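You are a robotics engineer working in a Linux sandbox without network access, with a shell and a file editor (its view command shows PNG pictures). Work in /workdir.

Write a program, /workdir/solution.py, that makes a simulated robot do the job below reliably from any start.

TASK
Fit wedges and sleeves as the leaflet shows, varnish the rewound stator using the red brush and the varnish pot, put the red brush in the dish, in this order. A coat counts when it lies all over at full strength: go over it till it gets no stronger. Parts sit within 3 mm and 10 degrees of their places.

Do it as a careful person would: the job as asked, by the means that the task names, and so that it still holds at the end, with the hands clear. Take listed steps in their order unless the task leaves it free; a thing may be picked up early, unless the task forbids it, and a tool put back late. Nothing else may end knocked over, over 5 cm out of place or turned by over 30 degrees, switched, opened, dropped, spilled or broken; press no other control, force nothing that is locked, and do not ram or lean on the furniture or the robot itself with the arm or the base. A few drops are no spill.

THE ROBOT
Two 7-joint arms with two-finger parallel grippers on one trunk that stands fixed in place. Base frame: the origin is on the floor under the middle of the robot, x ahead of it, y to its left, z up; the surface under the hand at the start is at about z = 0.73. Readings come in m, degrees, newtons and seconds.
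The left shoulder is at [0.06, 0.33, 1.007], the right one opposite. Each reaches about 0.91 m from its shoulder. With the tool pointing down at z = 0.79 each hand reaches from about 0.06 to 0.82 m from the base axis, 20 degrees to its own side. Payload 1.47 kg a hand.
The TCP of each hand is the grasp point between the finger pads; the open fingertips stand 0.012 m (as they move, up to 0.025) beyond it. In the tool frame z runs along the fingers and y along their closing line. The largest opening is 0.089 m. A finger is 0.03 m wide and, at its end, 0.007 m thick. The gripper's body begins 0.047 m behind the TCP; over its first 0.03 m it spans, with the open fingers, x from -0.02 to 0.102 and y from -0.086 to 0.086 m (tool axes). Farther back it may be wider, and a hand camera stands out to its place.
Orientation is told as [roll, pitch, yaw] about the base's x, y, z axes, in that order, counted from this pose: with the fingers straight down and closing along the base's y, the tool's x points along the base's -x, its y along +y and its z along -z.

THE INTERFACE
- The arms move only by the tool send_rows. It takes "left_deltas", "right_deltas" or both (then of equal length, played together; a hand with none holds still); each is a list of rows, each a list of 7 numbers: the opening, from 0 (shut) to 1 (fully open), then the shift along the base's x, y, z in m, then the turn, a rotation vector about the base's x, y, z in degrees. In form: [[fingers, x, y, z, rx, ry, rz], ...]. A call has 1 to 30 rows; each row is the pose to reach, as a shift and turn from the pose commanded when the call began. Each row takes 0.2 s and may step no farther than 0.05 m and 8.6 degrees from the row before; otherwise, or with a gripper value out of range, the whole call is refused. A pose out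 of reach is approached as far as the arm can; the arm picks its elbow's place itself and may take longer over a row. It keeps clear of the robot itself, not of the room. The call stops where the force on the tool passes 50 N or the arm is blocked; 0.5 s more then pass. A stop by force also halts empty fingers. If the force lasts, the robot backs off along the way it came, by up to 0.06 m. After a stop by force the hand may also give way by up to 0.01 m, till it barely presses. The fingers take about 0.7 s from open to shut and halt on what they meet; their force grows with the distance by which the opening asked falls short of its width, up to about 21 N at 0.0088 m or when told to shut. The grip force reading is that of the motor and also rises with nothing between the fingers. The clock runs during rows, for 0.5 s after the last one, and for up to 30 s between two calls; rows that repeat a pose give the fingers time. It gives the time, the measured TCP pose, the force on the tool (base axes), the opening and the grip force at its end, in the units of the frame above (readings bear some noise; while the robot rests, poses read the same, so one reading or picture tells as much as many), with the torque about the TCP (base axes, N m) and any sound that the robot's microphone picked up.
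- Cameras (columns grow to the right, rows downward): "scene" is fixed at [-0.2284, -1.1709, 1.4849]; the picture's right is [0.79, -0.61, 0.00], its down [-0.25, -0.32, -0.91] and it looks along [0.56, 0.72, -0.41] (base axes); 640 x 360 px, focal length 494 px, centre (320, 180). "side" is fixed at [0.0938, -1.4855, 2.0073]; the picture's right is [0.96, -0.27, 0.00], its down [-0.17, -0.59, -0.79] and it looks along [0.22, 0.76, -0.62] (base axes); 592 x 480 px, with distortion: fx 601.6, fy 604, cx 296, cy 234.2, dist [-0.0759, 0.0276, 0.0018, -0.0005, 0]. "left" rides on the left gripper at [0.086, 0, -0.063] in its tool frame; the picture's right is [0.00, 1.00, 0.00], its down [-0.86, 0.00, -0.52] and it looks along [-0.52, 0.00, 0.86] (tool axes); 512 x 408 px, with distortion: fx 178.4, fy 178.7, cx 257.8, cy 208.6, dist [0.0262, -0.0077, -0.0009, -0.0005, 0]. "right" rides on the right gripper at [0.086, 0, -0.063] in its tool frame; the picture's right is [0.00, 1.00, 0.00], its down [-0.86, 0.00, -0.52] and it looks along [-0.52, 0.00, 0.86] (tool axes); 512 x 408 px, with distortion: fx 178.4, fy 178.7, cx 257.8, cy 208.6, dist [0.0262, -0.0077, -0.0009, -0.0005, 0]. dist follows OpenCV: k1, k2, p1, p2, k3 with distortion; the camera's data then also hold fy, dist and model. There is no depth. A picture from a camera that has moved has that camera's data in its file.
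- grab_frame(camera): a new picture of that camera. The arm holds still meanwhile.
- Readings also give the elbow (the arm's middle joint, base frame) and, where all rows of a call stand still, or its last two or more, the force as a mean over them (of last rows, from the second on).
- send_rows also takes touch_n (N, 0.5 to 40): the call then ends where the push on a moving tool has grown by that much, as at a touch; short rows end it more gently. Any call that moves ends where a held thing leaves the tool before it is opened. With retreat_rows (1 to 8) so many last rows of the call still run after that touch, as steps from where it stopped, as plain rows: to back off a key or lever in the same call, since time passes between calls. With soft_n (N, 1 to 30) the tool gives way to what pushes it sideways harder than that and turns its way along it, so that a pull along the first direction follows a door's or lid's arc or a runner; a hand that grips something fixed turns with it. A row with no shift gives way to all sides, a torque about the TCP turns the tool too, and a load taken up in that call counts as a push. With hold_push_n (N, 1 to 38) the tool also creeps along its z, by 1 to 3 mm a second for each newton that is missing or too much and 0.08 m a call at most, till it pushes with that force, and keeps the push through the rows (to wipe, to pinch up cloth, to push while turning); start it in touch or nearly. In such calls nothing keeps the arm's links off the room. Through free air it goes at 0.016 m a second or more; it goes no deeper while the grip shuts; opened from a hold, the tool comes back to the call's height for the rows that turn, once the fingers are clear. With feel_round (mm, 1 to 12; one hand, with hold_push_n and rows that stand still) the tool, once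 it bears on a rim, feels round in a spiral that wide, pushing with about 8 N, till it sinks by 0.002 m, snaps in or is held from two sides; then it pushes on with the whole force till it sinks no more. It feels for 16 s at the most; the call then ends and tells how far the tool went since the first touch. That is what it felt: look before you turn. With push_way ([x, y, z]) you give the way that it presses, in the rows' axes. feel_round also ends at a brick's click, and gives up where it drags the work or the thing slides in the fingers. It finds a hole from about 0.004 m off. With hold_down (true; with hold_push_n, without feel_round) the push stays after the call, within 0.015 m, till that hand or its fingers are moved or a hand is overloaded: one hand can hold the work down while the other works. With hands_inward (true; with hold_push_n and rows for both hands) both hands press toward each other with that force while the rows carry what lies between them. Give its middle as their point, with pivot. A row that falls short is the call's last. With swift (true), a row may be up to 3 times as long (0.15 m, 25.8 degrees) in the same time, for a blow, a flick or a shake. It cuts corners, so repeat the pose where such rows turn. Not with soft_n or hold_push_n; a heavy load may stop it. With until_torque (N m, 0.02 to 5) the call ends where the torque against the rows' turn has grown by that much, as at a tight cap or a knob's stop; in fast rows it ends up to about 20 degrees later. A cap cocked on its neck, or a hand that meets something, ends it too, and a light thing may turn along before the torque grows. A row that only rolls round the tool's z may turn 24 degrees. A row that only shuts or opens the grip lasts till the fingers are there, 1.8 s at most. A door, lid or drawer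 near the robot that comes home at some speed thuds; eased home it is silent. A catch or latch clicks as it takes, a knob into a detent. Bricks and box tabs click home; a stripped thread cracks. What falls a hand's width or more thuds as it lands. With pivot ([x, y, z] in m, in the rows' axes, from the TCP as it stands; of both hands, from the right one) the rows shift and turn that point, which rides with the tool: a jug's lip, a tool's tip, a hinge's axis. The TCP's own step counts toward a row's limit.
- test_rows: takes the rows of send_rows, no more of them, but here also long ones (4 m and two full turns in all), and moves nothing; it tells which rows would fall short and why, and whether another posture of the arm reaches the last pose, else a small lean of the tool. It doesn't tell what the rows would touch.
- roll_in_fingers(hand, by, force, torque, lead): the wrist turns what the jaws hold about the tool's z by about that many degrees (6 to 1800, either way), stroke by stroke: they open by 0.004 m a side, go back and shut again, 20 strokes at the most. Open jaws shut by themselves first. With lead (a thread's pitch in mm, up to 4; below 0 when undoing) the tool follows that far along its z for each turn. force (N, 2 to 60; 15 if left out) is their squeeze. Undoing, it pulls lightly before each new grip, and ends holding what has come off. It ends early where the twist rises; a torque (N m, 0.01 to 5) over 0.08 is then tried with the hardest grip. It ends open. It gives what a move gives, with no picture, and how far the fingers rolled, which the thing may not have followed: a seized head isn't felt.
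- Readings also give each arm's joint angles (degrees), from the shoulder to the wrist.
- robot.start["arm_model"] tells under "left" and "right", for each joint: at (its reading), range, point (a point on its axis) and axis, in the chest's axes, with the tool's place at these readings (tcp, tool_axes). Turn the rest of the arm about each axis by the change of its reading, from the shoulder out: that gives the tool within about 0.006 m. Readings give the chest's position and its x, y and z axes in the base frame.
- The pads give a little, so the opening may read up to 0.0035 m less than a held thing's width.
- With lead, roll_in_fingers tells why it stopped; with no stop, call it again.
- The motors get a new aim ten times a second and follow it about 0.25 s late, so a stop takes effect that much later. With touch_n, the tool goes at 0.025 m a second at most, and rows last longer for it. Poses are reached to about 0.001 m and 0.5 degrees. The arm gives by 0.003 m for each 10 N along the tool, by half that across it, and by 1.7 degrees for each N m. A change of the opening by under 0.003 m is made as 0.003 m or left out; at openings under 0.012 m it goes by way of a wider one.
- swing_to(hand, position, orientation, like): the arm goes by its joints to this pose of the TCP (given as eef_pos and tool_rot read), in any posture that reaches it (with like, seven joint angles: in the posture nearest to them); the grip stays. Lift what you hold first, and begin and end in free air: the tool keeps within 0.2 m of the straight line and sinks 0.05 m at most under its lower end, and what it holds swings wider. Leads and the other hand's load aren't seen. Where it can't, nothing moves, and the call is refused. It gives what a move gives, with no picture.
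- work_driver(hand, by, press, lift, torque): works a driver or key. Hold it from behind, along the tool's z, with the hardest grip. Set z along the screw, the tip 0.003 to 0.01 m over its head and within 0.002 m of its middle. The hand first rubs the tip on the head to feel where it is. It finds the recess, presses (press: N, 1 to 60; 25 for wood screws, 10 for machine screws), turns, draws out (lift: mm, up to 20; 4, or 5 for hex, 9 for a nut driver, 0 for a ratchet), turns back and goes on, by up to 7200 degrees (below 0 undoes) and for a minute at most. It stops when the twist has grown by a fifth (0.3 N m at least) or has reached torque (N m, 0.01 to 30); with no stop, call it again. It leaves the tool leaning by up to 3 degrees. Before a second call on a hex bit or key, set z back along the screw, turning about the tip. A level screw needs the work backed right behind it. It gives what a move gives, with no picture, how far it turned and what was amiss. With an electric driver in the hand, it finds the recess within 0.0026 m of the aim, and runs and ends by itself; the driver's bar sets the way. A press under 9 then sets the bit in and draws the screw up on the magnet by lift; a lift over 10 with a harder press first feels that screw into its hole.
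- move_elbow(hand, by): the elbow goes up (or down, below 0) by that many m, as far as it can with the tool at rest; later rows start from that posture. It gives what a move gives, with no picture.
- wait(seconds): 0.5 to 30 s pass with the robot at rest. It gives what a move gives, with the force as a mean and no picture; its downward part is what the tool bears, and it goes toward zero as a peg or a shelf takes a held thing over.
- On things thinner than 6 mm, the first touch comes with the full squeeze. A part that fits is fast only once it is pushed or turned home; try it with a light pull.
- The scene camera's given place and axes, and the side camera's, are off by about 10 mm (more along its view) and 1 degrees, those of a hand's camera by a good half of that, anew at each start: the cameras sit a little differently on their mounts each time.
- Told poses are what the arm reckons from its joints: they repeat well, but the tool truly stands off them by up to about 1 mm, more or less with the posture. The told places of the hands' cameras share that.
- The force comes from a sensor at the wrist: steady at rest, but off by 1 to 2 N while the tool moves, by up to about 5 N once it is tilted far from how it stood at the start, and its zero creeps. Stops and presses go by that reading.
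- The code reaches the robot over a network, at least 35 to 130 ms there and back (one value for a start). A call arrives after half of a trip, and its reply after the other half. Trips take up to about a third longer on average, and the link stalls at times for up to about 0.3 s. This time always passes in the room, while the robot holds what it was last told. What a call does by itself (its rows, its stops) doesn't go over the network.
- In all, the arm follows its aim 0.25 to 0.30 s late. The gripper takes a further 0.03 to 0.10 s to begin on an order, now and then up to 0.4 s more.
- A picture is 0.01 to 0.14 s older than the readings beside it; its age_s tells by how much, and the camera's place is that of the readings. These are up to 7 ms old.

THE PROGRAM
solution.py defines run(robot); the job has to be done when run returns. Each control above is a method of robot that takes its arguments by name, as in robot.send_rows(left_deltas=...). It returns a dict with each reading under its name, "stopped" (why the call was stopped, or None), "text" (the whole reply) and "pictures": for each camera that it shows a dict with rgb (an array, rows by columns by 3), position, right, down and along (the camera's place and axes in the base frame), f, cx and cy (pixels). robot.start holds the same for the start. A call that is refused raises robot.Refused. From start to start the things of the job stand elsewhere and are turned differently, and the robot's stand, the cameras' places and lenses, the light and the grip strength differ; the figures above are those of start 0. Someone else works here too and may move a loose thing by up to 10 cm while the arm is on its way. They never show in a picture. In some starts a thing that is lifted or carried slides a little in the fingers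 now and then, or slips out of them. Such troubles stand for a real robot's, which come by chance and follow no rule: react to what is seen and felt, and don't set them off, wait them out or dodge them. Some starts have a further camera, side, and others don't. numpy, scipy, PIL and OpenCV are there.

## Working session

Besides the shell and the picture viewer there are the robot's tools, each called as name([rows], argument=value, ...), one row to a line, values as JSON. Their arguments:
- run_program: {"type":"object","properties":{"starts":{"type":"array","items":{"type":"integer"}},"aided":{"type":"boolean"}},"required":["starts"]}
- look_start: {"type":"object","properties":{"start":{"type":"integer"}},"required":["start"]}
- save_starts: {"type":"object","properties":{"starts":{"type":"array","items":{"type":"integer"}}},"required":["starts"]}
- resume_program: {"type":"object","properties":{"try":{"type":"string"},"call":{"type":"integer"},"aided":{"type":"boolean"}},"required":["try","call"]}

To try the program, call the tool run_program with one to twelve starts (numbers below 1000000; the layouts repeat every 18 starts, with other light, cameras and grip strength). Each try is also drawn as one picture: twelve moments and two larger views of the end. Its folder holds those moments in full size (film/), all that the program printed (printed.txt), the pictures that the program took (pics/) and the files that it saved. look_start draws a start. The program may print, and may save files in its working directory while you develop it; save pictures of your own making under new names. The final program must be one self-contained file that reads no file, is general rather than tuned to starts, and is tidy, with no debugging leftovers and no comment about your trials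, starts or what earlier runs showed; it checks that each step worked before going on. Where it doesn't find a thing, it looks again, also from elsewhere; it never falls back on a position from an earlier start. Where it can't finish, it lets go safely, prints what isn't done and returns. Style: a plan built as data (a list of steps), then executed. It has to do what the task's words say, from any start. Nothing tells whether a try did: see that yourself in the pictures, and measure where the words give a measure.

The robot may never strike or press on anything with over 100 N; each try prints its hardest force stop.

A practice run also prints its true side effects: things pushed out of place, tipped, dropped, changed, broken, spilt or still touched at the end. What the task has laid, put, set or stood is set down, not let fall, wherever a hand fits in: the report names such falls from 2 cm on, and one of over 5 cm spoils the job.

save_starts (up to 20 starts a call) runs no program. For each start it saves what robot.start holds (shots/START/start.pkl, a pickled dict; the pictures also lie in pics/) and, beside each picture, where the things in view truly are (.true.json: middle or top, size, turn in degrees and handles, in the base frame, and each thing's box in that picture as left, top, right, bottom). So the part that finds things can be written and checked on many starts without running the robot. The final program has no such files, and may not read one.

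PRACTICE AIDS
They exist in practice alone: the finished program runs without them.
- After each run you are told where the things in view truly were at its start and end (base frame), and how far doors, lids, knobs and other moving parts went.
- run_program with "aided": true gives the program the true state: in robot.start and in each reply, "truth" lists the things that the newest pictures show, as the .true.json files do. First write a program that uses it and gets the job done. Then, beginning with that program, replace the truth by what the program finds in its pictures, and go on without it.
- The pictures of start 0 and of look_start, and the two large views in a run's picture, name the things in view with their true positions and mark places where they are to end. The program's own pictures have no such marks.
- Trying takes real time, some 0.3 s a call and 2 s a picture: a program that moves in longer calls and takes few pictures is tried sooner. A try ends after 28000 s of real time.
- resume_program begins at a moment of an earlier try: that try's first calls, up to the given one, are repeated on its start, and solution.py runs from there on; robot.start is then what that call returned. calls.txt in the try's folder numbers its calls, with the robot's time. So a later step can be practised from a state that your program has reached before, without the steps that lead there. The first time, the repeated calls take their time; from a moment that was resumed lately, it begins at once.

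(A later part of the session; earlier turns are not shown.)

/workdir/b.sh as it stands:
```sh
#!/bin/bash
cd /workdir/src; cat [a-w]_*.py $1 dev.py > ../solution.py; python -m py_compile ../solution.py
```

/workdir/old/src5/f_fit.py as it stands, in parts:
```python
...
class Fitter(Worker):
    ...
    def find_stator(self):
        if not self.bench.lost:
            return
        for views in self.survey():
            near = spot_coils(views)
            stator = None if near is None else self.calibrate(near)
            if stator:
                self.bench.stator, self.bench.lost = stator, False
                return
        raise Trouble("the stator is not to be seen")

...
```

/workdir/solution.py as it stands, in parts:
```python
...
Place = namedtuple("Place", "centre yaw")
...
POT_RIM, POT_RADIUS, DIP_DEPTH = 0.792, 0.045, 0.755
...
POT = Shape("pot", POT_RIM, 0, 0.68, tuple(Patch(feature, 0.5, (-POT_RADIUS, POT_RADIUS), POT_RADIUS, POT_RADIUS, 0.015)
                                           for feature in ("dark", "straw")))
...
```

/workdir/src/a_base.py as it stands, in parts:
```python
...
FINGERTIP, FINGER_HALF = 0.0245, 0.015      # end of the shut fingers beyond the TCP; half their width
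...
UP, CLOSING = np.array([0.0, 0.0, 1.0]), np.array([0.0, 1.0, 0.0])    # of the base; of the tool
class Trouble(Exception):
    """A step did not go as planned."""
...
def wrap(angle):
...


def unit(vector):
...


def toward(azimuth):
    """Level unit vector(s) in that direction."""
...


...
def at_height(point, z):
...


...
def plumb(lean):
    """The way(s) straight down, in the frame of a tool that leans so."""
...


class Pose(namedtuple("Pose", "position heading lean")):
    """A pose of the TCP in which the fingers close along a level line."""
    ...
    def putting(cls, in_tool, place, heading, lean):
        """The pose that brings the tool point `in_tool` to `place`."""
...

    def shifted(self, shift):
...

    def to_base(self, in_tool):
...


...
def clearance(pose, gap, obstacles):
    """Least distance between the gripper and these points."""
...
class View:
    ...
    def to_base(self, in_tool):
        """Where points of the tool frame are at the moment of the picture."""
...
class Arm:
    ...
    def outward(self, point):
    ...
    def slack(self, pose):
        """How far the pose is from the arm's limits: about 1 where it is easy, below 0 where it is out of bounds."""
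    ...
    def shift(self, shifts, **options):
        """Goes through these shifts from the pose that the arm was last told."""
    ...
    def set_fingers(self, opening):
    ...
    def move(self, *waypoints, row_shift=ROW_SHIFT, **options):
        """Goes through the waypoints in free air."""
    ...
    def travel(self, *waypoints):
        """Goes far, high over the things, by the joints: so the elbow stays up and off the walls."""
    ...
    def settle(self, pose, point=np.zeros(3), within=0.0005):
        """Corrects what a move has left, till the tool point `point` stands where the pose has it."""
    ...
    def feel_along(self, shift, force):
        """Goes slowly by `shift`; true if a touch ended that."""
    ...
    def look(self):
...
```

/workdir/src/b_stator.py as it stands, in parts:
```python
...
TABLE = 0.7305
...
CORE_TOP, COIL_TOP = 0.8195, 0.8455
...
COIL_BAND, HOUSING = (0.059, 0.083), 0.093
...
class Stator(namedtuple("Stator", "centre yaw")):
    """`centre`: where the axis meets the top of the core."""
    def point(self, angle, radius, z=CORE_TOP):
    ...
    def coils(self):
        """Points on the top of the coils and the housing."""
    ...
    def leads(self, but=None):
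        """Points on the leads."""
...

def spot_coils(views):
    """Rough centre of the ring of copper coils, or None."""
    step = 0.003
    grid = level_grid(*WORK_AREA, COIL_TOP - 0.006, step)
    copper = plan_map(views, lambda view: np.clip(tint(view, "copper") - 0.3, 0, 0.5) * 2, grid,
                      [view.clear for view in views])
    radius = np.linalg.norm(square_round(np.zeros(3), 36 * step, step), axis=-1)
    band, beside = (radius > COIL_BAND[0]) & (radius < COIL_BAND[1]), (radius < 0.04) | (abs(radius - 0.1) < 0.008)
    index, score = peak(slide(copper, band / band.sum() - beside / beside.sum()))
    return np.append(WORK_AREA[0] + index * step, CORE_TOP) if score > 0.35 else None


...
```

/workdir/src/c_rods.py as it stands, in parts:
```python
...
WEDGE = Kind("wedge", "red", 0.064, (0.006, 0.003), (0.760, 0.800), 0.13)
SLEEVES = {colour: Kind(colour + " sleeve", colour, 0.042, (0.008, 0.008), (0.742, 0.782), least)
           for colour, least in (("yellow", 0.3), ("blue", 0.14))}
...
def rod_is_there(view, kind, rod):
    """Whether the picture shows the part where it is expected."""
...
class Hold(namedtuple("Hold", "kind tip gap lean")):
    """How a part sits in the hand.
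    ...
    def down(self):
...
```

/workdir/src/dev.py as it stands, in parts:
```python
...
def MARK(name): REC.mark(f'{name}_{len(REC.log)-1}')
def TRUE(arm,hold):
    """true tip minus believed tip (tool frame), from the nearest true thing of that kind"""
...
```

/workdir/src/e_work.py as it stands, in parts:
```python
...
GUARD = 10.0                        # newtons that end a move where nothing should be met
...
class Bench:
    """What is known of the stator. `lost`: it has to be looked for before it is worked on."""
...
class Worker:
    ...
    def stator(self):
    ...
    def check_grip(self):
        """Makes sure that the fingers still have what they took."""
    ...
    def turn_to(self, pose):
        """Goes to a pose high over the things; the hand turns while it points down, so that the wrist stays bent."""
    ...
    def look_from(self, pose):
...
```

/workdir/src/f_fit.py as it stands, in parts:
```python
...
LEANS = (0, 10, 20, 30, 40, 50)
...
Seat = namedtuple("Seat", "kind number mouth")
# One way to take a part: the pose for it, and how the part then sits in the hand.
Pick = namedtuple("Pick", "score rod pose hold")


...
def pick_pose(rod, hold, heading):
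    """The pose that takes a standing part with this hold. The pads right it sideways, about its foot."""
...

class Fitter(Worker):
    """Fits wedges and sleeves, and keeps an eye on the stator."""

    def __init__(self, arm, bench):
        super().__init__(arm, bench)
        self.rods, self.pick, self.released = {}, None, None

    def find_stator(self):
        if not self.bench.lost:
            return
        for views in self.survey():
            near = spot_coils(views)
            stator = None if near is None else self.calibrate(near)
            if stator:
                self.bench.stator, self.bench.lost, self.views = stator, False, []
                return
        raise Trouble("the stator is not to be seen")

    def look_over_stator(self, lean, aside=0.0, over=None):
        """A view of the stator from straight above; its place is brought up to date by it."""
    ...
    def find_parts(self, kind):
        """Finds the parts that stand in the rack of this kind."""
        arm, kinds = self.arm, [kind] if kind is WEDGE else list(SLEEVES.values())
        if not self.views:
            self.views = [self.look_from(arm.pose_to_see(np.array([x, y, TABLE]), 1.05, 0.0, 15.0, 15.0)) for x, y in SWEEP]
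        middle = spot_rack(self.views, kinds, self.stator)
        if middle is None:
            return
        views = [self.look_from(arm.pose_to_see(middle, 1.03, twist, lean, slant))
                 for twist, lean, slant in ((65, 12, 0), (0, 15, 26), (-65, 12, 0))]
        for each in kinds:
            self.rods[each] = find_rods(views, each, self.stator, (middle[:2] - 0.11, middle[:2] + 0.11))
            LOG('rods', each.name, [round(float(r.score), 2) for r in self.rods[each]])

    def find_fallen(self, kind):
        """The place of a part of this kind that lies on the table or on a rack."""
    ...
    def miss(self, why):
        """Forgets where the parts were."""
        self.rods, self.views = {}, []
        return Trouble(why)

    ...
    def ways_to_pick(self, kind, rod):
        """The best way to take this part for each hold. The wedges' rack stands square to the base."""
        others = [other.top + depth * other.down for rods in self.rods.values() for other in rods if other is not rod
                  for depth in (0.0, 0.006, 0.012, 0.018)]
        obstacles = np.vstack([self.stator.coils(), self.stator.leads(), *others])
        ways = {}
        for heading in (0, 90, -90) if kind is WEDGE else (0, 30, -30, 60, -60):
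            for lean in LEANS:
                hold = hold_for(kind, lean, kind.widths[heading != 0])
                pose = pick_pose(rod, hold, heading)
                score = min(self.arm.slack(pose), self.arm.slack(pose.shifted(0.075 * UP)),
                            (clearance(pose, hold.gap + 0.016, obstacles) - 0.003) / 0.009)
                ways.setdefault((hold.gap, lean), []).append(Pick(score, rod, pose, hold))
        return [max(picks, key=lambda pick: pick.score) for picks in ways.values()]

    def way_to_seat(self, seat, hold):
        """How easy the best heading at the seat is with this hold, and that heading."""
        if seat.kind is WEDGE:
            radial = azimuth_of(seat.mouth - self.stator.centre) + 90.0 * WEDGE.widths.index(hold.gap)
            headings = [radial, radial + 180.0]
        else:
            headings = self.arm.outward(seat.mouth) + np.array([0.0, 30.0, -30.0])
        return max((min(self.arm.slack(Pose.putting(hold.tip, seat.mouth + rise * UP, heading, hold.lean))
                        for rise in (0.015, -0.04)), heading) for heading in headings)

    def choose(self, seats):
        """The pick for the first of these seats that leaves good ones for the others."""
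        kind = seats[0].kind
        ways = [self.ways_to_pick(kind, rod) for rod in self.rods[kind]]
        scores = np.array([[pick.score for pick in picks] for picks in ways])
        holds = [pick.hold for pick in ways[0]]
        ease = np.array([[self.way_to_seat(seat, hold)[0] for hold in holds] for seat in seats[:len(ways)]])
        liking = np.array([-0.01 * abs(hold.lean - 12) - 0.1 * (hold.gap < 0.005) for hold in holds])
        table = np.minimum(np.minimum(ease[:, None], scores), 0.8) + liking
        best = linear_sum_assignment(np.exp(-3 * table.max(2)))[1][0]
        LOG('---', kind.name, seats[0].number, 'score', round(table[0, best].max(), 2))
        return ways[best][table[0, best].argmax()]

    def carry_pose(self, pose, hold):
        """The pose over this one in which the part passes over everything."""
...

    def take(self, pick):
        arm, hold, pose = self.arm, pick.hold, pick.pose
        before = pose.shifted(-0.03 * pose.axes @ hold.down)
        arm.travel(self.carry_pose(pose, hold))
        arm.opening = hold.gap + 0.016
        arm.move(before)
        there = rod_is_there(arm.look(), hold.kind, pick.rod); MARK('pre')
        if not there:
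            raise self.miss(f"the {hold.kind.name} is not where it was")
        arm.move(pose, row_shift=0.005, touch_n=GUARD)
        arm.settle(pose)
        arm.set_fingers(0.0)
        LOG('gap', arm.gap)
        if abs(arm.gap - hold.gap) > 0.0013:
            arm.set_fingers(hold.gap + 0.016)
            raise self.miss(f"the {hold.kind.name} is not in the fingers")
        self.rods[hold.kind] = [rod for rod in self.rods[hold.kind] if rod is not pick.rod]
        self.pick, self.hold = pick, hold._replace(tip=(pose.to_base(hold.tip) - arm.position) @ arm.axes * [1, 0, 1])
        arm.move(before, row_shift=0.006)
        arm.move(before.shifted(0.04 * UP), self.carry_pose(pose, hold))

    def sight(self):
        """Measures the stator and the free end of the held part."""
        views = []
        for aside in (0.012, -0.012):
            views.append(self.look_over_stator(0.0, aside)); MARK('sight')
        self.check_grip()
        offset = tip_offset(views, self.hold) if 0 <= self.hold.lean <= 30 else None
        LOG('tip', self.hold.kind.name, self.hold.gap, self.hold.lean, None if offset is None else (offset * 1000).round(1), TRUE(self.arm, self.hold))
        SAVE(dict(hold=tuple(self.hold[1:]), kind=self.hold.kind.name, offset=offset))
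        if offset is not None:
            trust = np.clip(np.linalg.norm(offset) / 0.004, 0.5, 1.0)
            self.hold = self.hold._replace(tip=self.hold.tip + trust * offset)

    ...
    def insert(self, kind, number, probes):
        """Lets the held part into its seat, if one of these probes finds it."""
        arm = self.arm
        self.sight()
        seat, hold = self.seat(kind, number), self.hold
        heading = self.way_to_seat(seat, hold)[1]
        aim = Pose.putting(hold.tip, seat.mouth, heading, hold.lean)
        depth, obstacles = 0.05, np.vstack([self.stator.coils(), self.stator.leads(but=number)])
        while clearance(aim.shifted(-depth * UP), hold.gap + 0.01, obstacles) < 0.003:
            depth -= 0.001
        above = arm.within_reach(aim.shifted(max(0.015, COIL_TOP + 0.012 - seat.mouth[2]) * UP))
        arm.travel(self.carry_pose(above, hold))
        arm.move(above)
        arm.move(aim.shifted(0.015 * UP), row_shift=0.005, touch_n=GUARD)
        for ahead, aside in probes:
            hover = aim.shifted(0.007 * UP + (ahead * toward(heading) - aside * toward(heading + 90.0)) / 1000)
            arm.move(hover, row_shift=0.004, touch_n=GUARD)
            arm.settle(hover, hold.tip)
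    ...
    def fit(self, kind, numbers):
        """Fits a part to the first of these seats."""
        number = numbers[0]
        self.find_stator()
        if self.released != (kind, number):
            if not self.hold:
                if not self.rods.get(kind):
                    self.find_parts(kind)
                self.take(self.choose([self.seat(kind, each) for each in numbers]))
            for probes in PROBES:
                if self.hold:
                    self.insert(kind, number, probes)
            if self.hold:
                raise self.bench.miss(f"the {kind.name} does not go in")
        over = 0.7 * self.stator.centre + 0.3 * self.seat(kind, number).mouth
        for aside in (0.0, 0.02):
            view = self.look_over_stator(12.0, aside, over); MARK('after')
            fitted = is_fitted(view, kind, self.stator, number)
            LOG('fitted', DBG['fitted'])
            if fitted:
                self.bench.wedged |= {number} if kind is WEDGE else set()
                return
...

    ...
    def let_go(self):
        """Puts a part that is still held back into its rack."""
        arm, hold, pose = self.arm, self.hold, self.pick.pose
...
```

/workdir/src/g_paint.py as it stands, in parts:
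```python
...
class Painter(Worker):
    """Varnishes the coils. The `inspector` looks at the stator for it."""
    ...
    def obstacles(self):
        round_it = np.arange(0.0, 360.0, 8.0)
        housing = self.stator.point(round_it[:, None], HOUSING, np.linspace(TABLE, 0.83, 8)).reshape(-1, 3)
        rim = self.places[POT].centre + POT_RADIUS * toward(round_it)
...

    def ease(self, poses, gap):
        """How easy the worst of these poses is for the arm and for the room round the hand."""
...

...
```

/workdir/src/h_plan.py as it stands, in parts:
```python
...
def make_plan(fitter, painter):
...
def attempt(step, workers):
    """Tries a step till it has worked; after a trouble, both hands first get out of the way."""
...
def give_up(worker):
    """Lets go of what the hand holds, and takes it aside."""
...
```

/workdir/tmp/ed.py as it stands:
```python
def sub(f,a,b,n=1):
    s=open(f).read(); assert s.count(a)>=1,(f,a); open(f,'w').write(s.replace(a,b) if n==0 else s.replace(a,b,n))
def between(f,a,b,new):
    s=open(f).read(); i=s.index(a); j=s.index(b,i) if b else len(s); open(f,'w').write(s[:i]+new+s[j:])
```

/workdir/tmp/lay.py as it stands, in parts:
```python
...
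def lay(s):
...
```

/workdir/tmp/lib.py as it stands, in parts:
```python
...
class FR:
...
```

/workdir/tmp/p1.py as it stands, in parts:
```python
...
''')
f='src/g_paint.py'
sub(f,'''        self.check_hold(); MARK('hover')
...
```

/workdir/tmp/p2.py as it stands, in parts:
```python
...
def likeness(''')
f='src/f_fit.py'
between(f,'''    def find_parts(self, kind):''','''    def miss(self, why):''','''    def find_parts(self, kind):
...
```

```bash
cd /workdir; cat > tmp/p3.py <<'E'
from ed import *
f='src/f_fit.py'
sub(f,'''# One way to take a part: the pose for it, and how the part then sits in the hand.
Pick = namedtuple("Pick", "score rod pose hold")
''','''# One way to take a part: the pose for it, the pose from which the hand goes there, and how the part then sits in it.
Pick = namedtuple("Pick", "score rod pose before hold")
''')
sub(f,'''class Fitter(Worker):''','''def flat_pick(kind, place, heading, lean):
    """The pose that takes a lying part by one end with the fingers' low corners, and the hold that comes of it."""
    along, way = np.sign(lean) * toward(heading), np.sign(lean)
    middle = at_height(place.centre, TABLE + kind.widths[1] / 2)
    grip = at_height(middle - (kind.length / 2 - 0.009) * along, TABLE)
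    pose = Pose.putting(np.array([-way * FINGER_HALF, 0.0, FINGERTIP]), grip, heading, lean)
    tip = (middle + kind.length / 2 * along - pose.position) @ pose.axes
    return pose, Hold(kind, tip, kind.widths[0], lean - 90.0 * way)


class Fitter(Worker):''')
sub(f,'self.bench.stator, self.bench.lost, self.views = stator, False, []','self.bench.stator, self.bench.lost = stator, False')
sub(f,'''        if not self.views:
            self.views = [self.look_from(''','''        self.views = [self.look_from(''')
sub(f,'self.rods, self.views = {}, []','self.rods = {}')
sub(f,'''append(Pick(score, rod, pose, hold))''','''append(Pick(score, rod, pose, before, hold))''')
sub(f,'''                pose = pick_pose(rod, hold, heading)
''','''                pose = pick_pose(rod, hold, heading)
                before = pose.shifted(-0.03 * pose.axes @ hold.down)
''')
between(f,'''        return max((min(self.arm.slack(Pose.putting(hold.tip, seat.mouth + rise''','''    def choose(''','''        poses = [Pose.putting(hold.tip, seat.mouth, heading, hold.lean) for heading in headings]
        return max((min(self.arm.slack(pose.shifted(0.015 * UP)), self.arm.slack(pose.shifted(-0.04 * UP)),
                        self.room_at(seat, pose.shifted(-0.015 * UP), hold) / 0.002), pose.heading) for pose in poses)

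    def room_at(self, seat, pose, hold):
        """The distance from the hand to the coils and to the leads other than the seat."""
        return clearance(pose, hold.gap + 0.01, np.vstack([self.stator.coils(), self.stator.leads(but=seat.number)]))

''')
between(f,'''    def take(self, pick):''','''    def sight(self):''','''    def shut_on(self, pick):
        """Shuts the fingers on the part and lifts it."""
        arm, hold, pose = self.arm, pick.hold, pick.pose
        arm.set_fingers(0.0)
        LOG('gap', arm.gap)
        if abs(arm.gap - hold.gap) > 0.0013:
            arm.set_fingers(hold.gap + 0.016)
            raise self.miss(f"the {hold.kind.name} is not in the fingers")
        self.pick, self.hold = pick, hold._replace(tip=(pose.to_base(hold.tip) - arm.position) @ arm.axes * [1, 0, 1])
        arm.move(pick.before, row_shift=0.006)
        arm.move(pick.before.shifted(0.04 * UP), self.carry_pose(pose, hold))

    def take_standing(self, seats):
        arm, pick = self.arm, self.choose(seats)
        kind = pick.hold.kind
        arm.travel(self.carry_pose(pick.pose, pick.hold))
        arm.opening = pick.hold.gap + 0.016
        arm.move(pick.before)
        there = rod_is_there(arm.look(), kind, pick.rod); MARK('pre')
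        if not there:
            raise self.miss(f"the {kind.name} is not where it was")
        arm.move(pick.pose, row_shift=0.005, touch_n=GUARD)
        arm.settle(pick.pose)
        self.rods[kind] = [rod for rod in self.rods[kind] if rod is not pick.rod]
        self.shut_on(pick)

    def take_fallen(self, seat):
        """Takes a lying part with the hand leaning far along it: so it can be turned to hang straight down."""
        arm, place = self.arm, self.find_fallen(seat.kind)
        options = []
        for heading in (place.yaw, place.yaw + 180.0):
            for lean in (65, 55, -20, -30, -40):
                pose, hold = flat_pick(seat.kind, place, heading, lean)
                ease = min(arm.slack(pose), arm.slack(pose.shifted(0.08 * UP)), self.way_to_seat(seat, hold)[0],
                           clearance(pose, hold.gap + 0.016, self.stator.body()) / 0.01)
                options.append((ease, pose, hold))
        ease, pose, hold = max(options, key=lambda option: option[0])
        LOG('flat', round(ease, 2), round(pose.heading), pose.lean)
        if ease <= 0:
            raise Trouble(f"the fallen {seat.kind.name} is out of reach")
        arm.set_fingers(hold.gap + 0.016)
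        self.turn_to(self.carry_pose(pose.shifted(0.25 * UP), hold))
        arm.travel(pose.shifted(0.10 * UP))
        arm.move(pose.shifted(0.04 * UP), row_shift=0.005, touch_n=GUARD)
        arm.settle(pose.shifted(0.04 * UP))
        arm.feel_along(-0.045 * UP, 3.0)
        arm.shift([0.0005 * UP] * 2)
        pose = pose._replace(position=at_height(pose.position, arm.position[2]))
        LOG('floor', arm.position - pose.position, arm.to_base(hold.tip), arm.force)
        self.shut_on(Pick(ease, None, pose, pose.shifted(0.04 * UP), hold))

''')
sub(f,'''        depth, obstacles = 0.05, np.vstack([self.stator.coils(), self.stator.leads(but=number)])
        while clearance(aim.shifted(-depth * UP), hold.gap + 0.01, obstacles) < 0.003:
''','''        depth = 0.05
        while self.room_at(seat, aim.shifted(-depth * UP), hold) < 0.003:
''')
sub(f,'''                self.take(self.choose([self.seat(kind, each) for each in numbers]))
''','''                if self.rods.get(kind):
                    self.take_standing([self.seat(kind, each) for each in numbers])
                else:
                    self.take_fallen(self.seat(kind, number))
''')
between(f,'''        """Puts a part that is still held back into its rack."""''',None,'''        """Puts a part that is still held back where it was taken."""
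        arm, pick = self.arm, self.pick
        arm.travel(self.carry_pose(pick.pose, self.hold))
        arm.move(pick.before)
        arm.feel_along(pick.pose.position - pick.before.position, 6.0)
        arm.set_fingers(self.hold.gap + 0.01)
        self.hold = None
''')
f='src/b_stator.py'
sub(f,'''

def spot_coils(''','''
    def body(self):
        """Points all over its outside."""
        housing = self.point(np.arange(0.0, 360.0, 8.0)[:, None], HOUSING, np.linspace(TABLE, 0.83, 8))
        return np.vstack([self.coils(), self.leads(), housing.reshape(-1, 3)])


def spot_coils(''')
f='src/g_paint.py'
between(f,'''        round_it = np.arange(0.0, 360.0, 8.0)
''','''    def ease(''','''        rim = self.places[POT].centre + POT_RADIUS * toward(np.arange(0.0, 360.0, 8.0))
        return np.vstack([self.stator.body(), rim, rim - 0.02 * UP, rim - 0.04 * UP])

''')
E
PYTHONPATH=tmp python tmp/p3.py; ./b.sh; cd tmp; cat > k8.py <<'E'
from lib import *
LOG=lambda *a:None
rng=np.random.default_rng(0)
for kind in (WEDGE,SLEEVES['yellow']):
  res=[];leans=[]
  for s in range(18):
    o=lay(s); b=Bench(); b.stator=Stator(np.append(o['st'],CORE_TOP),o['yaw']); F=Fitter(Arm(FR,'left'),b); arm=F.arm
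    rack=(o['w'] if kind is WEDGE else o['s'])
    if len(rack)==0: continue
    rack=rack[rack[:,2]<.78].mean(0); row=[]
    seat=F.seat(kind,16 if kind is WEDGE else 106.0)
    for k in range(12):
        c=rack+(b.stator.centre-rack)*rng.uniform(0,.5)+rng.normal(0,.02,3); place=Place(c,rng.uniform(0,180))
        options=[]
        for heading in (place.yaw, place.yaw + 180.0):
            for lean in (65, 55, -20, -30, -40):
                pose, hold = flat_pick(kind, place, heading, lean)
                e=(arm.slack(pose), arm.slack(pose.shifted(0.08 * UP)), F.way_to_seat(seat, hold)[0], clearance(pose, hold.gap + 0.016, F.stator.body()) / 0.01)
                options.append((min(e),lean))
        row.append(max(options)[0]); leans.append(max(options)[1])
    res.append(row); print(kind.name,s,b.stator.centre[:2].round(2),np.round(sorted(row),1))
  print((np.array(res)>0).mean(),np.unique(leans,return_counts=True))
E
python k8.py
```

```text
wedge 0 [ 0.45 -0.02] [-0.  -0.   0.1  0.1  0.1  0.1  0.3  0.3  0.4  0.5  0.5  0.5]
wedge 1 [ 0.54 -0.01] [0.  0.  0.  0.  0.  0.  0.  0.  0.  0.6 0.8 0.8]
wedge 2 [0.66 0.15] [-0.2  0.   0.   0.   0.   0.   0.2  1.   1.   1.1  1.1  1.1]
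wedge 3 [0.66 0.18] [-0.1 -0.1  0.   0.   0.   0.   0.   0.   0.2  0.3  0.3  0.3]
wedge 4 [0.45 0.1 ] [-0.2 -0.2 -0.2 -0.2 -0.2 -0.2 -0.1  0.   0.   0.1  0.3  0.4]
wedge 5 [ 0.62 -0.03] [-0.2 -0.1  0.   0.   0.   0.   0.2  0.4  0.4  0.5  0.5  0.5]
wedge 6 [0.56 0.01] [0.  0.  0.  0.  0.  0.1 0.3 0.4 0.7 0.8 1.  1. ]
wedge 7 [0.52 0.08] [0.  0.7 0.7 0.7 0.7 0.7 0.7 0.7 0.7 0.7 0.7 0.7]
wedge 8 [0.54 0.01] [-0.9 -0.9 -0.9  0.   0.   0.2  0.3  0.3  0.4  0.5  0.7  0.8]
wedge 9 [ 0.63 -0.06] [-0.2 -0.   0.   0.1  0.1  0.1  0.3  0.3  0.4  0.4  0.6  0.6]
wedge 10 [ 0.59 -0.07] [0.  0.  0.  0.  0.  0.  0.  0.  0.4 0.5 0.6 0.6]
wedge 11 [0.72 0.02] [-0.5 -0.4 -0.4 -0.4 -0.4 -0.3 -0.2 -0.2 -0.2 -0.2 -0.2 -0.2]
wedge 12 [ 0.47 -0.03] [0.  0.  0.  0.3 0.4 0.5 0.7 0.7 0.8 0.8 0.8 0.8]
wedge 13 [ 0.52 -0.01] [0.  0.  0.6 0.7 0.8 0.8 0.8 0.9 0.9 0.9 0.9 0.9]
wedge 14 [ 0.6  -0.06] [0.  0.  0.  0.  0.1 0.2 0.2 0.3 0.3 0.4 0.4 0.4]
wedge 16 [ 0.6 -0.1] [-0.2  0.   0.   0.   0.   0.   0.   0.   0.4  0.4  0.4  0.8]
wedge 17 [ 0.66 -0.01] [-0.4 -0.4 -0.3 -0.1  0.   0.   0.   0.1  0.2  0.2  0.2  0.2]
0.5245098039215687 (array([-40, -30, -20,  55,  65]), array([48, 17, 39, 12, 88]))
yellow sleeve 0 [ 0.45 -0.02] [0.  0.  0.  0.  0.5 0.5 0.5 0.5 0.5 0.5 0.5 0.5]
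yellow sleeve 1 [ 0.54 -0.01] [0.  0.  0.1 0.2 0.5 0.5 0.5 0.5 0.5 0.5 0.5 0.5]
yellow sleeve 2 [0.66 0.15] [0.  0.  0.  0.  0.  0.6 0.6 0.6 0.6 0.6 0.6 0.6]
yellow sleeve 3 [0.66 0.18] [0.  0.  0.  0.1 0.5 0.6 0.6 0.6 0.6 0.6 0.6 0.6]
yellow sleeve 4 [0.45 0.1 ] [0.  0.5 0.6 0.6 0.6 0.6 0.6 0.6 0.6 0.6 0.6 0.6]
yellow sleeve 5 [ 0.62 -0.03] [0.  0.  0.  0.  0.1 0.2 0.4 0.5 0.5 0.5 0.5 0.5]
yellow sleeve 6 [0.56 0.01] [0.  0.  0.5 0.5 0.6 0.6 0.6 0.6 0.6 0.6 0.6 0.6]
yellow sleeve 7 [0.52 0.08] [0.  0.  0.  0.  0.  0.  0.1 0.4 0.6 0.6 0.6 0.6]
yellow sleeve 8 [0.54 0.01] [0.  0.1 0.2 0.4 0.5 0.6 0.6 0.6 0.6 0.6 0.6 0.6]
yellow sleeve 9 [ 0.63 -0.06] [0.  0.  0.5 0.5 0.5 0.5 0.5 0.5 0.5 0.5 0.5 0.5]
yellow sleeve 10 [ 0.59 -0.07] [0.  0.4 0.4 0.5 0.5 0.5 0.5 0.5 0.5 0.5 0.5 0.5]
yellow sleeve 11 [0.72 0.02] [-0.1  0.   0.   0.1  0.3  0.6  0.6  0.7  0.7  0.7  0.7  0.7]
yellow sleeve 12 [ 0.47 -0.03] [0.  0.  0.  0.1 0.2 0.3 0.6 0.6 0.6 0.6 0.6 0.6]
yellow sleeve 13 [ 0.52 -0.01] [0.  0.5 0.5 0.5 0.5 0.5 0.5 0.5 0.5 0.5 0.5 0.5]
yellow sleeve 14 [ 0.6  -0.06] [0.  0.  0.  0.1 0.5 0.5 0.5 0.5 0.5 0.5 0.5 0.5]
yellow sleeve 15 [ 0.52 -0.02] [0.  0.  0.  0.  0.5 0.5 0.6 0.6 0.6 0.6 0.6 0.6]
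yellow sleeve 16 [ 0.6 -0.1] [0.  0.5 0.6 0.7 0.7 0.7 0.7 0.7 0.7 0.7 0.7 0.7]
yellow sleeve 17 [ 0.66 -0.01] [0.6 0.6 0.6 0.6 0.6 0.6 0.6 0.6 0.6 0.6 0.6 0.6]
0.7916666666666666 (array([-40, -30, -20,  55,  65]), array([125,  39,  45,   1,   6]))
```

```bash
cd /workdir/tmp; cat > k9.py <<'E'
from lib import *
LOG=lambda *a:None
np.set_printoptions(linewidth=200,suppress=True)
kind=WEDGE
for s in range(18):
    o=lay(s); b=Bench(); b.stator=Stator(np.append(o['st'],CORE_TOP),o['yaw']); F=Fitter(Arm(FR,'left'),b); arm=F.arm
    seat=F.seat(kind,16); row=[]
    for lean in (65,55,-20,-30,-40,-45):
        pose,hold=flat_pick(kind,Place(np.array([.5,.2,.73]),0),0,lean); row.append(F.way_to_seat(seat,hold)[0])
    print(s,b.stator.centre[:2].round(2),round(wrap(o['yaw']+320-arm.outward(seat.mouth))),np.round(row,1))
for c in ((.45,.25),(.55,.2),(.68,.25)):
  print(c)
  for lean in (65,55,-20,-30,-40):
    print(lean,np.round([arm.slack(flat_pick(kind,Place(np.array([*c,.73]),0),h,lean)[0]) for h in range(-180,180,20)],1))
E
python k9.py
```

```text
0 [ 0.45 -0.02] -158 [ 2.7  0.  -0.4 -0.3  0.1  0.1]
1 [ 0.54 -0.01] 140 [1. 0. 0. 0. 0. 0.]
2 [0.66 0.15] 72 [1.9 0.  0.  1.  1.1 1.2]
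3 [0.66 0.18] 153 [ 0.3  0.  -0.2  0.   0.   0. ]
4 [0.45 0.1 ] -179 [ 2.8  0.  -0.2 -0.2 -0.2 -0.2]
5 [ 0.62 -0.03] 95 [1.1 0.  0.  0.  0.  0. ]
6 [0.56 0.01] 76 [1.8 0.  0.  0.9 1.  1.1]
7 [0.52 0.08] -100 [2.2 0.  0.  0.7 0.7 0.8]
8 [0.54 0.01] -180 [ 1.1 -0.1 -1.8 -1.8 -1.7 -1.2]
9 [ 0.63 -0.06] -20 [ 0.6  0.  -0.4  0.1  0.1  0.1]
10 [ 0.59 -0.07] 99 [1.8 0.  0.  0.  0.  0. ]
11 [0.72 0.02] 178 [-0.2 -0.3 -1.7 -1.7 -0.4 -0.3]
12 [ 0.47 -0.03] 90 [2.  0.  0.  0.7 0.8 0.9]
13 [ 0.52 -0.01] -93 [2.2 0.  0.  0.8 0.9 0.9]
14 [ 0.6  -0.06] 110 [1.8 0.  0.  0.  0.  0. ]
15 [ 0.52 -0.02] -107 [2.3 0.  0.  0.7 0.8 0.8]
16 [ 0.6 -0.1] -112 [1.8 0.  0.  0.  0.  0. ]
17 [ 0.66 -0.01] -11 [ 0.2 -0.1 -1.  -0.5 -0.1  0. ]
(0.45, 0.25)
65 [-0.1  0.1  0.2  0.3  0.3  0.1 -0.  -0.2 -1.2 -1.  -0.2 -0.   0.2  0.3  0.3  0.2  0.1 -0.1]
55 [-0.1  0.1  0.2  0.3  0.3  0.3  0.1 -0.1 -1.3 -1.1 -0.   0.1  0.3  0.3  0.3  0.2  0.1 -0.1]
-20 [-0.2 -0.1  0.2  0.6  1.   1.3  1.6  1.8  1.9  1.8  1.7  1.5  1.3  0.9  0.6  0.2 -0.1 -0.2]
-30 [-0.3  0.1  0.6  1.   1.4  1.8  2.1  2.4  2.5  2.5  2.4  2.1  1.8  1.4  0.9  0.5  0.  -0.3]
-40 [-1.   0.2  1.   1.4  1.9  2.3  2.7  3.   3.1  3.1  3.   2.6  2.3  1.8  1.4  1.   0.1 -1.3]
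(0.55, 0.2)
65 [-2.7 -1.8 -0.3  0.6  0.5  0.3  0.1 -0.3 -1.5 -0.9  0.   0.2  0.4  0.5  0.6 -1.1 -2.3 -2.9]
55 [-1.6 -0.8  0.5  0.6  0.6  0.5  0.3 -0.3 -1.5 -0.9  0.2  0.4  0.5  0.6  0.5 -0.1 -1.2 -1.7]
-20 [-0.1  0.   0.5  1.   1.4  1.8  2.1  2.3  2.4  2.4  2.2  2.   1.6  1.2  0.7  0.3 -0.1 -0. ]
-30 [-0.2  0.2  0.7  1.3  1.8  2.3  2.6  1.8  1.5  1.6  2.1  2.5  2.1  1.5  1.   0.4 -0.1 -0.4]
-40 [-0.5  0.5  1.1  1.6  2.2  2.7  1.4  0.6  0.2  0.3  0.9  2.   2.5  1.9  1.4  0.8  0.2 -1.3]
(0.68, 0.25)
65 [-6.2 -5.5 -4.1 -2.2  0.1  0.7  0.5  0.1 -1.1 -1.4 -0.2  0.5  0.7  0.7 -1.6 -3.7 -5.2 -6.1]
55 [-5.1 -4.5 -3.2 -1.4  0.6  0.8  0.7  0.3 -0.9 -1.3  0.   0.7  0.8  0.9 -0.9 -2.8 -4.2 -5. ]
-20 [-0.1  0.2  0.7  1.2  1.8  1.5  0.6 -0.  -0.4 -0.4 -0.1  0.4  1.2  1.9  1.4  0.8  0.3 -0. ]
-30 [ 0.1  0.1  0.7  1.4  2.   0.8 -0.4 -1.3 -1.8 -1.8 -1.4 -0.6  0.5  1.8  1.5  0.9  0.2  0. ]
-40 [-0.4  0.2  0.9  1.6  1.8  0.1 -1.3 -2.5 -3.1 -3.2 -2.7 -1.7 -0.3  1.4  1.8  1.1  0.4 -0.2]
```

```bash
cd /workdir; cat > tmp/p4.py <<'E'
from ed import *
f='src/f_fit.py'
between(f,'''def flat_pick(''','''class Fitter(''','''def flat_hold(kind, lean):
    """The hold of a part that was taken lying, by one end, and has then turned about the pads to that lean."""
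    pivot = np.array([FLAT_OVERLAP / 2 - FINGER_HALF, 0.0, FINGERTIP - kind.widths[1] / 2])
    return Hold(kind, pivot + (kind.length - FLAT_OVERLAP / 2) * plumb(lean), kind.widths[0], lean)


''')
sub(f,'''SWEEP = ''','''FLAT_OVERLAP = 0.02                                               # how much they take of one that has fallen
SWEEP = ''')
between(f,'''    def take_fallen(''','''    def sight(self):''','''    def take_fallen(self, kind):
        arm, place, hold = self.arm, self.find_fallen(kind), flat_hold(kind, 90.0)
        outward = arm.outward(place.centre)
        heading = outward + wrap(2 * (place.yaw - outward)) / 2
        tip = at_height(place.centre - kind.length / 2 * toward(heading), TABLE + kind.widths[1] / 2)
        pose = Pose.putting(hold.tip, tip, heading, 0.0)
        if arm.slack(pose) < 0 or clearance(pose, hold.gap + 0.016, self.stator.body()) < 0.003:
            raise Trouble(f"the fallen {kind.name} is out of reach")
        arm.set_fingers(hold.gap + 0.016)
        arm.travel(self.carry_pose(pose, hold), pose.shifted(0.1 * UP))
        arm.move(pose.shifted(0.036 * UP), row_shift=0.005, touch_n=GUARD)
        arm.settle(pose.shifted(0.036 * UP))
        if not arm.feel_along(-0.02 * UP, 3.0):
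            arm.feel_along(-0.02 * UP, 3.0)
        LOG('floor', arm.position - pose.position, arm.force)
        arm.shift([0.0005 * UP] * 2)
        LOG('floor', arm.position - pose.position, arm.force)
        pose = pose._replace(position=at_height(pose.position, arm.position[2]))
        self.shut_on(Pick(0.0, None, pose, pose.shifted(0.07 * UP), hold))

    def straighten(self):
        """Draws a part that sticks out sideways over the coils' inner edge, which turns it to point along the fingers."""
        arm, lean = self.arm, 60.0
        self.look_over_stator(0.0)
        kind, centre, obstacles = self.hold.kind, self.stator.centre, self.stator.body()
        hanging, hold = flat_hold(kind, lean), flat_hold(kind, 15.0)
        options = []
        for heading in arm.outward(centre) + np.array([45, -45, 70, -70, 95, -95]):
            end = Pose.putting(hold.tip, at_height(centre, COIL_TOP + 0.002) - 0.072 * toward(heading), heading, lean)
            start = end.shifted((centre - end.to_base(hanging.tip)) * [1, 1, 0] - 0.045 * toward(heading))
            options.append((min(min(arm.slack(pose), clearance(pose, hold.gap, obstacles) / 0.01) for pose in (start, end)),
                            start, end))
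        ease, start, end = max(options, key=lambda option: option[0])
        LOG('wipe', round(ease, 2), round(wrap(start.heading - arm.outward(centre))), TRUE(arm, self.hold))
        self.turn_to(start.shifted(0.12 * UP))
        arm.travel(start.shifted(0.07 * UP))
        arm.move(start, row_shift=0.005, touch_n=GUARD)
        self.check_grip()
        self.hold = hold
        arm.move(end, row_shift=0.003, touch_n=2 * GUARD)
        LOG('wiped', arm.force, TRUE(arm, self.hold))
        arm.move(end.shifted(0.03 * UP), end.shifted(0.09 * UP), row_shift=0.015)
        self.turn_to(arm.pose.shifted(0.04 * UP)._replace(lean=0.0))

''')
sub(f,'''                    self.take_fallen(self.seat(kind, number))
''','''                    self.take_fallen(kind)
            if self.hold.lean > max(LEANS):
                self.straighten()
''')
between(f,'''        poses = [Pose.putting(hold.tip, seat.mouth, heading, hold.lean) for heading in headings]''','''    def choose(''','''        return max((min(self.arm.slack(Pose.putting(hold.tip, seat.mouth + rise * UP, heading, hold.lean))
                        for rise in (0.015, -0.04)), heading) for heading in headings)

''')
sub(f,'''        depth = 0.05
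        while self.room_at(seat, aim.shifted(-depth * UP), hold) < 0.003:
''','''        depth, obstacles = 0.05, np.vstack([self.stator.coils(), self.stator.leads(but=number)])
        while clearance(aim.shifted(-depth * UP), hold.gap + 0.01, obstacles) < 0.003:
''')
E
PYTHONPATH=tmp python tmp/p4.py
cat > src/x_drop.py <<'E'

# dev test: the first yellow sleeve is let fall on the way; no wedges
def run(robot):
    bench = Bench()
    fitter = Fitter(Arm(robot, "left"), bench)
    painter = Painter(Arm(robot, "right"), bench, fitter)
    kind = SLEEVES["yellow"]
    real = fitter.shut_on
    state = {'n': 0}
    def shut_on(pick):
        real(pick)
        state['n'] += 1
        if state['n'] == 1:
            arm = fitter.arm
            p = arm.pose
            to = np.array([0.0, 0.0, 0.0]); to[:2] = 0.05 * unit((fitter.stator.centre - p.position)[:2])
            arm.move(p.shifted(to))
            arm.move(p.shifted(to - 0.1 * UP))
            arm.set_fingers(0.02); arm.set_fingers(0.0)
            arm.move(p.shifted(to))
    fitter.shut_on = shut_on
    plan = make_plan(fitter, painter)
    plan = plan[:3] + plan[13:15] + plan[-1:]
    while plan and attempt(plan[0], (painter, fitter)):
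        plan.pop(0)
    if plan: give_up(fitter)
    print('left', len(plan))
E
./b.sh x_drop.py; cd tmp; cat > k8.py <<'E'
from lib import *
for kind in (WEDGE,SLEEVES['yellow']):
  row=[]
  for s in range(18):
    o=lay(s); b=Bench(); b.stator=Stator(np.append(o['st'],CORE_TOP),o['yaw']); F=Fitter(Arm(FR,'left'),b); arm=F.arm; lean=60.
    centre, obstacles = F.stator.centre, F.stator.body()
    hanging, hold = flat_hold(kind, lean), flat_hold(kind, 15.0)
    options = []
    for heading in arm.outward(centre) + np.array([45, -45, 70, -70, 95, -95]):
        end = Pose.putting(hold.tip, at_height(centre, COIL_TOP + 0.002) - 0.072 * toward(heading), heading, lean)
        start = end.shifted((centre - end.to_base(hanging.tip)) * [1, 1, 0] - 0.045 * toward(heading))
        options.append((min(min(arm.slack(pose), clearance(pose, hold.gap, obstacles) / 0.01) for pose in (start, end)),heading-arm.outward(centre), min(arm.slack(start.shifted(.12*UP)),arm.slack(start.shifted(.12*UP)._replace(lean=0)))))
    row.append(np.round(max(options),1).tolist())
  print(row); print(start.to_base(flat_hold(kind,90).tip)-centre,start.to_base(hanging.tip)-centre)
E
python k8.py
```

```text
[[0.8, -95.0, 1.1], [0.9, -70.0, 1.3], [1.0, -70.0, 1.3], [1.0, 70.0, 1.3], [0.7, -45.0, 1.3], [1.1, -70.0, 0.3], [0.9, -70.0, 1.3], [0.8, 95.0, 1.1], [0.9, 70.0, 1.2], [1.2, 70.0, -0.4], [1.1, -70.0, 0.5], [1.1, -45.0, -0.8], [0.9, -95.0, 1.1], [0.9, 70.0, 1.2], [1.1, -70.0, 0.3], [0.9, 70.0, 1.2], [1.2, 70.0, -0.2], [1.2, 70.0, -0.3]]
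[0.04103829 0.05915961 0.01941839] [0.02564893 0.03697475 0.01218377]
[[0.8, -95.0, 1.0], [0.9, -70.0, 1.2], [1.0, -70.0, 1.3], [1.0, -70.0, 1.3], [0.7, -45.0, 1.2], [1.1, -70.0, 0.5], [0.9, -70.0, 1.2], [0.8, 95.0, 1.0], [0.9, -70.0, 1.2], [1.2, 70.0, -0.2], [1.1, -70.0, 0.7], [1.1, -45.0, -0.6], [0.8, -95.0, 1.1], [0.8, 70.0, 1.2], [1.1, -70.0, 0.5], [0.9, 70.0, 1.2], [1.1, 70.0, -0.0], [1.2, 70.0, -0.2]]
[0.03476855 0.05012133 0.0229146 ] [0.02564893 0.03697475 0.01862742]
```

```bash
cd /workdir; cat > tmp/p5.py <<'E'
from ed import *
f='src/f_fit.py'
sub(f,'''        kind, centre, obstacles = self.hold.kind, self.stator.centre, self.stator.body()
        hanging, hold = flat_hold(kind, lean), flat_hold(kind, 15.0)
''','''        hold, centre, obstacles = flat_hold(self.hold.kind, 15.0), self.stator.centre, self.stator.body()
''')
sub(f,'''end.to_base(hanging.tip)) * [1, 1, 0] - 0.045 * toward(heading))''','''end.to_base(self.hold.tip)) * [1, 1, 0] - 0.035 * toward(heading))''')
E
PYTHONPATH=tmp python tmp/p5.py; ./b.sh x_drop.py
```

```text
(no output)
```

run_program(starts=[0,5,8,11], aided=true)

```text
start 0: the program ran to its end; ended at 1246 s after 885 calls; force stops 0; side effects: none; picture: runs/030_start0/film.png
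truly, at the start (base frame, m): slot wedge middle [0.538, 0.231, 0.768], turned 0.0 degrees; slot wedge middle [0.538, 0.195, 0.768], turned 0.0 degrees; slot wedge middle [0.578, 0.231, 0.768], turned 0.0 degrees; yellow sleeve middle [0.4, 0.249, 0.761], turned -90.0 degrees; blue sleeve middle [0.4, 0.177, 0.761], turned -90.0 degrees; yellow sleeve middle [0.4, 0.213, 0.761], turned -90.0 degrees; blue sleeve middle [0.4, 0.141, 0.761], turned -90.0 degrees; red brush middle [0.381, -0.341, 0.737], turned 135.0 degrees; rewound stator middle [0.454, -0.025, 0.812], turned -162.0 degrees; varnish pot middle [0.621, -0.261, 0.761], turned -121.0 degrees; dish top [0.6, -0.409, 0.734], turned -106.0 degrees
truly, at the end (base frame, m): slot wedge middle [0.492, 0.195, 0.768], turned 0.0 degrees; slot wedge middle [0.578, 0.231, 0.768], turned 0.0 degrees; yellow sleeve middle [0.394, -0.113, 0.856], turned 175.0 degrees; blue sleeve middle [0.4, 0.177, 0.761], turned -90.0 degrees; yellow sleeve middle [0.553, -0.256, 0.734], turned -107.0 degrees; blue sleeve middle [0.4, 0.141, 0.761], turned -90.0 degrees; red brush middle [0.381, -0.341, 0.737], turned 135.0 degrees; rewound stator middle [0.454, -0.025, 0.812], turned -162.0 degrees; varnish pot middle [0.621, -0.261, 0.761], turned -121.0 degrees; dish top [0.6, -0.409, 0.734], turned -106.0 degrees; dish middle [0.6, -0.409, 0.738], turned -106.0 degrees
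fit yellow sleeve 1: the yellow sleeve has left the fingers
fit yellow sleeve 2: the yellow sleeve does not go in
fit yellow sleeve 2: the yellow sleeve is not in its seat
fit yellow sleeve 2: the yellow sleeve is not where it was
fit yellow sleeve 2: the yellow sleeve is not where it was
fit yellow sleeve 2: the yellow sleeve is not where it was
left 2

start 5: the program ran to its end; ended at 660 s after 517 calls; force stops 0; side effects: none; picture: runs/030_start5/film.png
truly, at the start (base frame, m): slot wedge middle [0.588, 0.181, 0.768], turned 0.0 degrees; slot wedge middle [0.588, 0.145, 0.768], turned 0.0 degrees; slot wedge middle [0.588, 0.109, 0.768], turned 0.0 degrees; slot wedge middle [0.628, 0.181, 0.768], turned 0.0 degrees; slot wedge middle [0.628, 0.145, 0.768], turned 0.0 degrees; yellow sleeve middle [0.45, 0.199, 0.761], turned -90.0 degrees; blue sleeve middle [0.45, 0.127, 0.761], turned -90.0 degrees; yellow sleeve middle [0.45, 0.163, 0.761], turned -90.0 degrees; blue sleeve middle [0.45, 0.091, 0.761], turned -90.0 degrees; red brush middle [0.359, 0.047, 0.737], turned -96.0 degrees; rewound stator middle [0.611, -0.036, 0.812], turned 106.0 degrees; varnish pot middle [0.413, -0.356, 0.761], turned -16.0 degrees; dish top [0.633, -0.392, 0.734], turned -66.0 degrees
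truly, at the end (base frame, m): slot wedge middle [0.542, 0.181, 0.768], turned 0.0 degrees; slot wedge middle [0.542, 0.145, 0.768], turned 0.0 degrees; slot wedge middle [0.542, 0.109, 0.768], turned 0.0 degrees; slot wedge middle [0.588, 0.181, 0.768], turned 0.0 degrees; slot wedge middle [0.588, 0.145, 0.768], turned 0.0 degrees; slot wedge middle [0.588, 0.109, 0.768], turned 0.0 degrees; slot wedge middle [0.628, 0.181, 0.768], turned 0.0 degrees; slot wedge middle [0.628, 0.145, 0.768], turned 0.0 degrees; slot wedge middle [0.622, 0.109, 0.768], turned 0.0 degrees; yellow sleeve middle [0.526, 0.026, 0.856], turned -160.0 degrees; blue sleeve middle [0.45, 0.127, 0.761], turned -90.0 degrees; yellow sleeve middle [0.475, -0.041, 0.737], turned -123.0 degrees; blue sleeve middle [0.45, 0.091, 0.761], turned -90.0 degrees; red brush middle [0.359, 0.047, 0.737], turned -96.0 degrees; rewound stator middle [0.611, -0.036, 0.812], turned 106.0 degrees; varnish pot middle [0.413, -0.356, 0.761], turned -16.0 degrees
fit yellow sleeve 1: the yellow sleeve has left the fingers
fit yellow sleeve 2: the yellow sleeve is not in its seat
fit yellow sleeve 2: the fallen yellow sleeve is out of reach
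fit yellow sleeve 2: the fallen yellow sleeve is out of reach
fit yellow sleeve 2: the fallen yellow sleeve is out of reach
fit yellow sleeve 2: the fallen yellow sleeve is out of reach
left 2

start 8: the program ran to its end; ended at 403 s after 296 calls; force stops 0; side effects: none; picture: runs/030_start8/film.png
truly, at the start (base frame, m): slot wedge middle [0.642, 0.281, 0.768], turned 0.0 degrees; slot wedge middle [0.688, 0.281, 0.768], turned 0.0 degrees; slot wedge middle [0.688, 0.245, 0.768], turned 0.0 degrees; slot wedge middle [0.688, 0.209, 0.768], turned 0.0 degrees; slot wedge middle [0.728, 0.281, 0.768], turned 0.0 degrees; slot wedge middle [0.728, 0.245, 0.768], turned 0.0 degrees; yellow sleeve middle [0.55, 0.299, 0.761], turned -90.0 degrees; blue sleeve middle [0.55, 0.227, 0.761], turned -90.0 degrees; yellow sleeve middle [0.55, 0.263, 0.761], turned -90.0 degrees; blue sleeve middle [0.55, 0.191, 0.761], turned -90.0 degrees; red brush middle [0.588, -0.297, 0.737], turned -84.0 degrees; rewound stator middle [0.542, 0.005, 0.812], turned -173.0 degrees; varnish pot middle [0.783, -0.2, 0.761], turned 165.0 degrees; dish top [0.74, -0.353, 0.734], turned -114.0 degrees
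truly, at the end (base frame, m): slot wedge middle [0.642, 0.281, 0.768], turned 0.0 degrees; slot wedge middle [0.642, 0.245, 0.768], turned 0.0 degrees; slot wedge middle [0.642, 0.209, 0.768], turned 0.0 degrees; yellow sleeve middle [0.468, -0.071, 0.856], turned -179.0 degrees; blue sleeve middle [0.55, 0.227, 0.761], turned -90.0 degrees; yellow sleeve middle [0.548, 0.213, 0.761], turned -53.0 degrees; blue sleeve middle [0.55, 0.191, 0.761], turned -91.0 degrees; red brush middle [0.588, -0.297, 0.737], turned -84.0 degrees; rewound stator middle [0.542, 0.005, 0.812], turned -173.0 degrees; varnish pot middle [0.783, -0.2, 0.761], turned 165.0 degrees; dish top [0.74, -0.353, 0.734], turned -114.0 degrees
fit yellow sleeve 1: the yellow sleeve has left the fingers
fit yellow sleeve 2: stopped in row 7 (left hand): the force on the tool changed by as much as was asked; the 
fit yellow sleeve 2: stopped in row 7 (left hand): the force on the tool changed by as much as was asked; the 
fit yellow sleeve 2: stopped in row 5 (left hand): the force on the tool changed by as much as was asked; the 
fit yellow sleeve 2: stopped in row 7 (left hand): the force on the tool changed by as much as was asked; the 
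fit yellow sleeve 2: stopped in row 7 (left hand): the force on the tool changed by as much as was asked; the 
left 2

start 11: the program ran to its end; ended at 334 s after 262 calls; force stops 0; side effects: none; picture: runs/030_start11/film.png
truly, at the start (base frame, m): slot wedge middle [0.642, 0.195, 0.768], turned 0.0 degrees; slot wedge middle [0.688, 0.231, 0.768], turned 0.0 degrees; slot wedge middle [0.688, 0.195, 0.768], turned 0.0 degrees; slot wedge middle [0.688, 0.159, 0.768], turned 0.0 degrees; slot wedge middle [0.728, 0.231, 0.768], turned 0.0 degrees; slot wedge middle [0.728, 0.195, 0.768], turned 0.0 degrees; yellow sleeve middle [0.55, 0.249, 0.761], turned -90.0 degrees; blue sleeve middle [0.55, 0.177, 0.761], turned -90.0 degrees; yellow sleeve middle [0.55, 0.213, 0.761], turned -90.0 degrees; blue sleeve middle [0.55, 0.141, 0.761], turned -90.0 degrees; red brush middle [0.511, -0.349, 0.737], turned 117.0 degrees; rewound stator middle [0.725, 0.008, 0.812], turned -167.0 degrees; varnish pot middle [0.638, -0.295, 0.761], turned -66.0 degrees; dish top [0.674, -0.43, 0.734], turned -90.0 degrees
truly, at the end (base frame, m): slot wedge middle [0.642, 0.231, 0.768], turned 0.0 degrees; slot wedge middle [0.642, 0.195, 0.768], turned 0.0 degrees; slot wedge middle [0.642, 0.159, 0.768], turned 0.0 degrees; slot wedge middle [0.688, 0.231, 0.768], turned 0.0 degrees; slot wedge middle [0.688, 0.195, 0.768], turned 0.0 degrees; slot wedge middle [0.688, 0.159, 0.768], turned 0.0 degrees; slot wedge middle [0.728, 0.231, 0.768], turned 0.0 degrees; slot wedge middle [0.728, 0.195, 0.768], turned 0.0 degrees; slot wedge middle [0.722, 0.159, 0.768], turned 0.0 degrees; yellow sleeve middle [0.66, -0.074, 0.856], turned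 -166.0 degrees; blue sleeve middle [0.55, 0.177, 0.761], turned -90.0 degrees; yellow sleeve middle [0.778, -0.08, 0.856], turned -141.0 degrees; blue sleeve middle [0.55, 0.141, 0.761], turned -90.0 degrees; red brush middle [0.511, -0.349, 0.737], turned 117.0 degrees; rewound stator middle [0.725, 0.008, 0.812], turned -167.0 degrees; varnish pot middle [0.638, -0.295, 0.761], turned -66.0 degrees
fit yellow sleeve 1: the yellow sleeve has left the fingers
left 0
```

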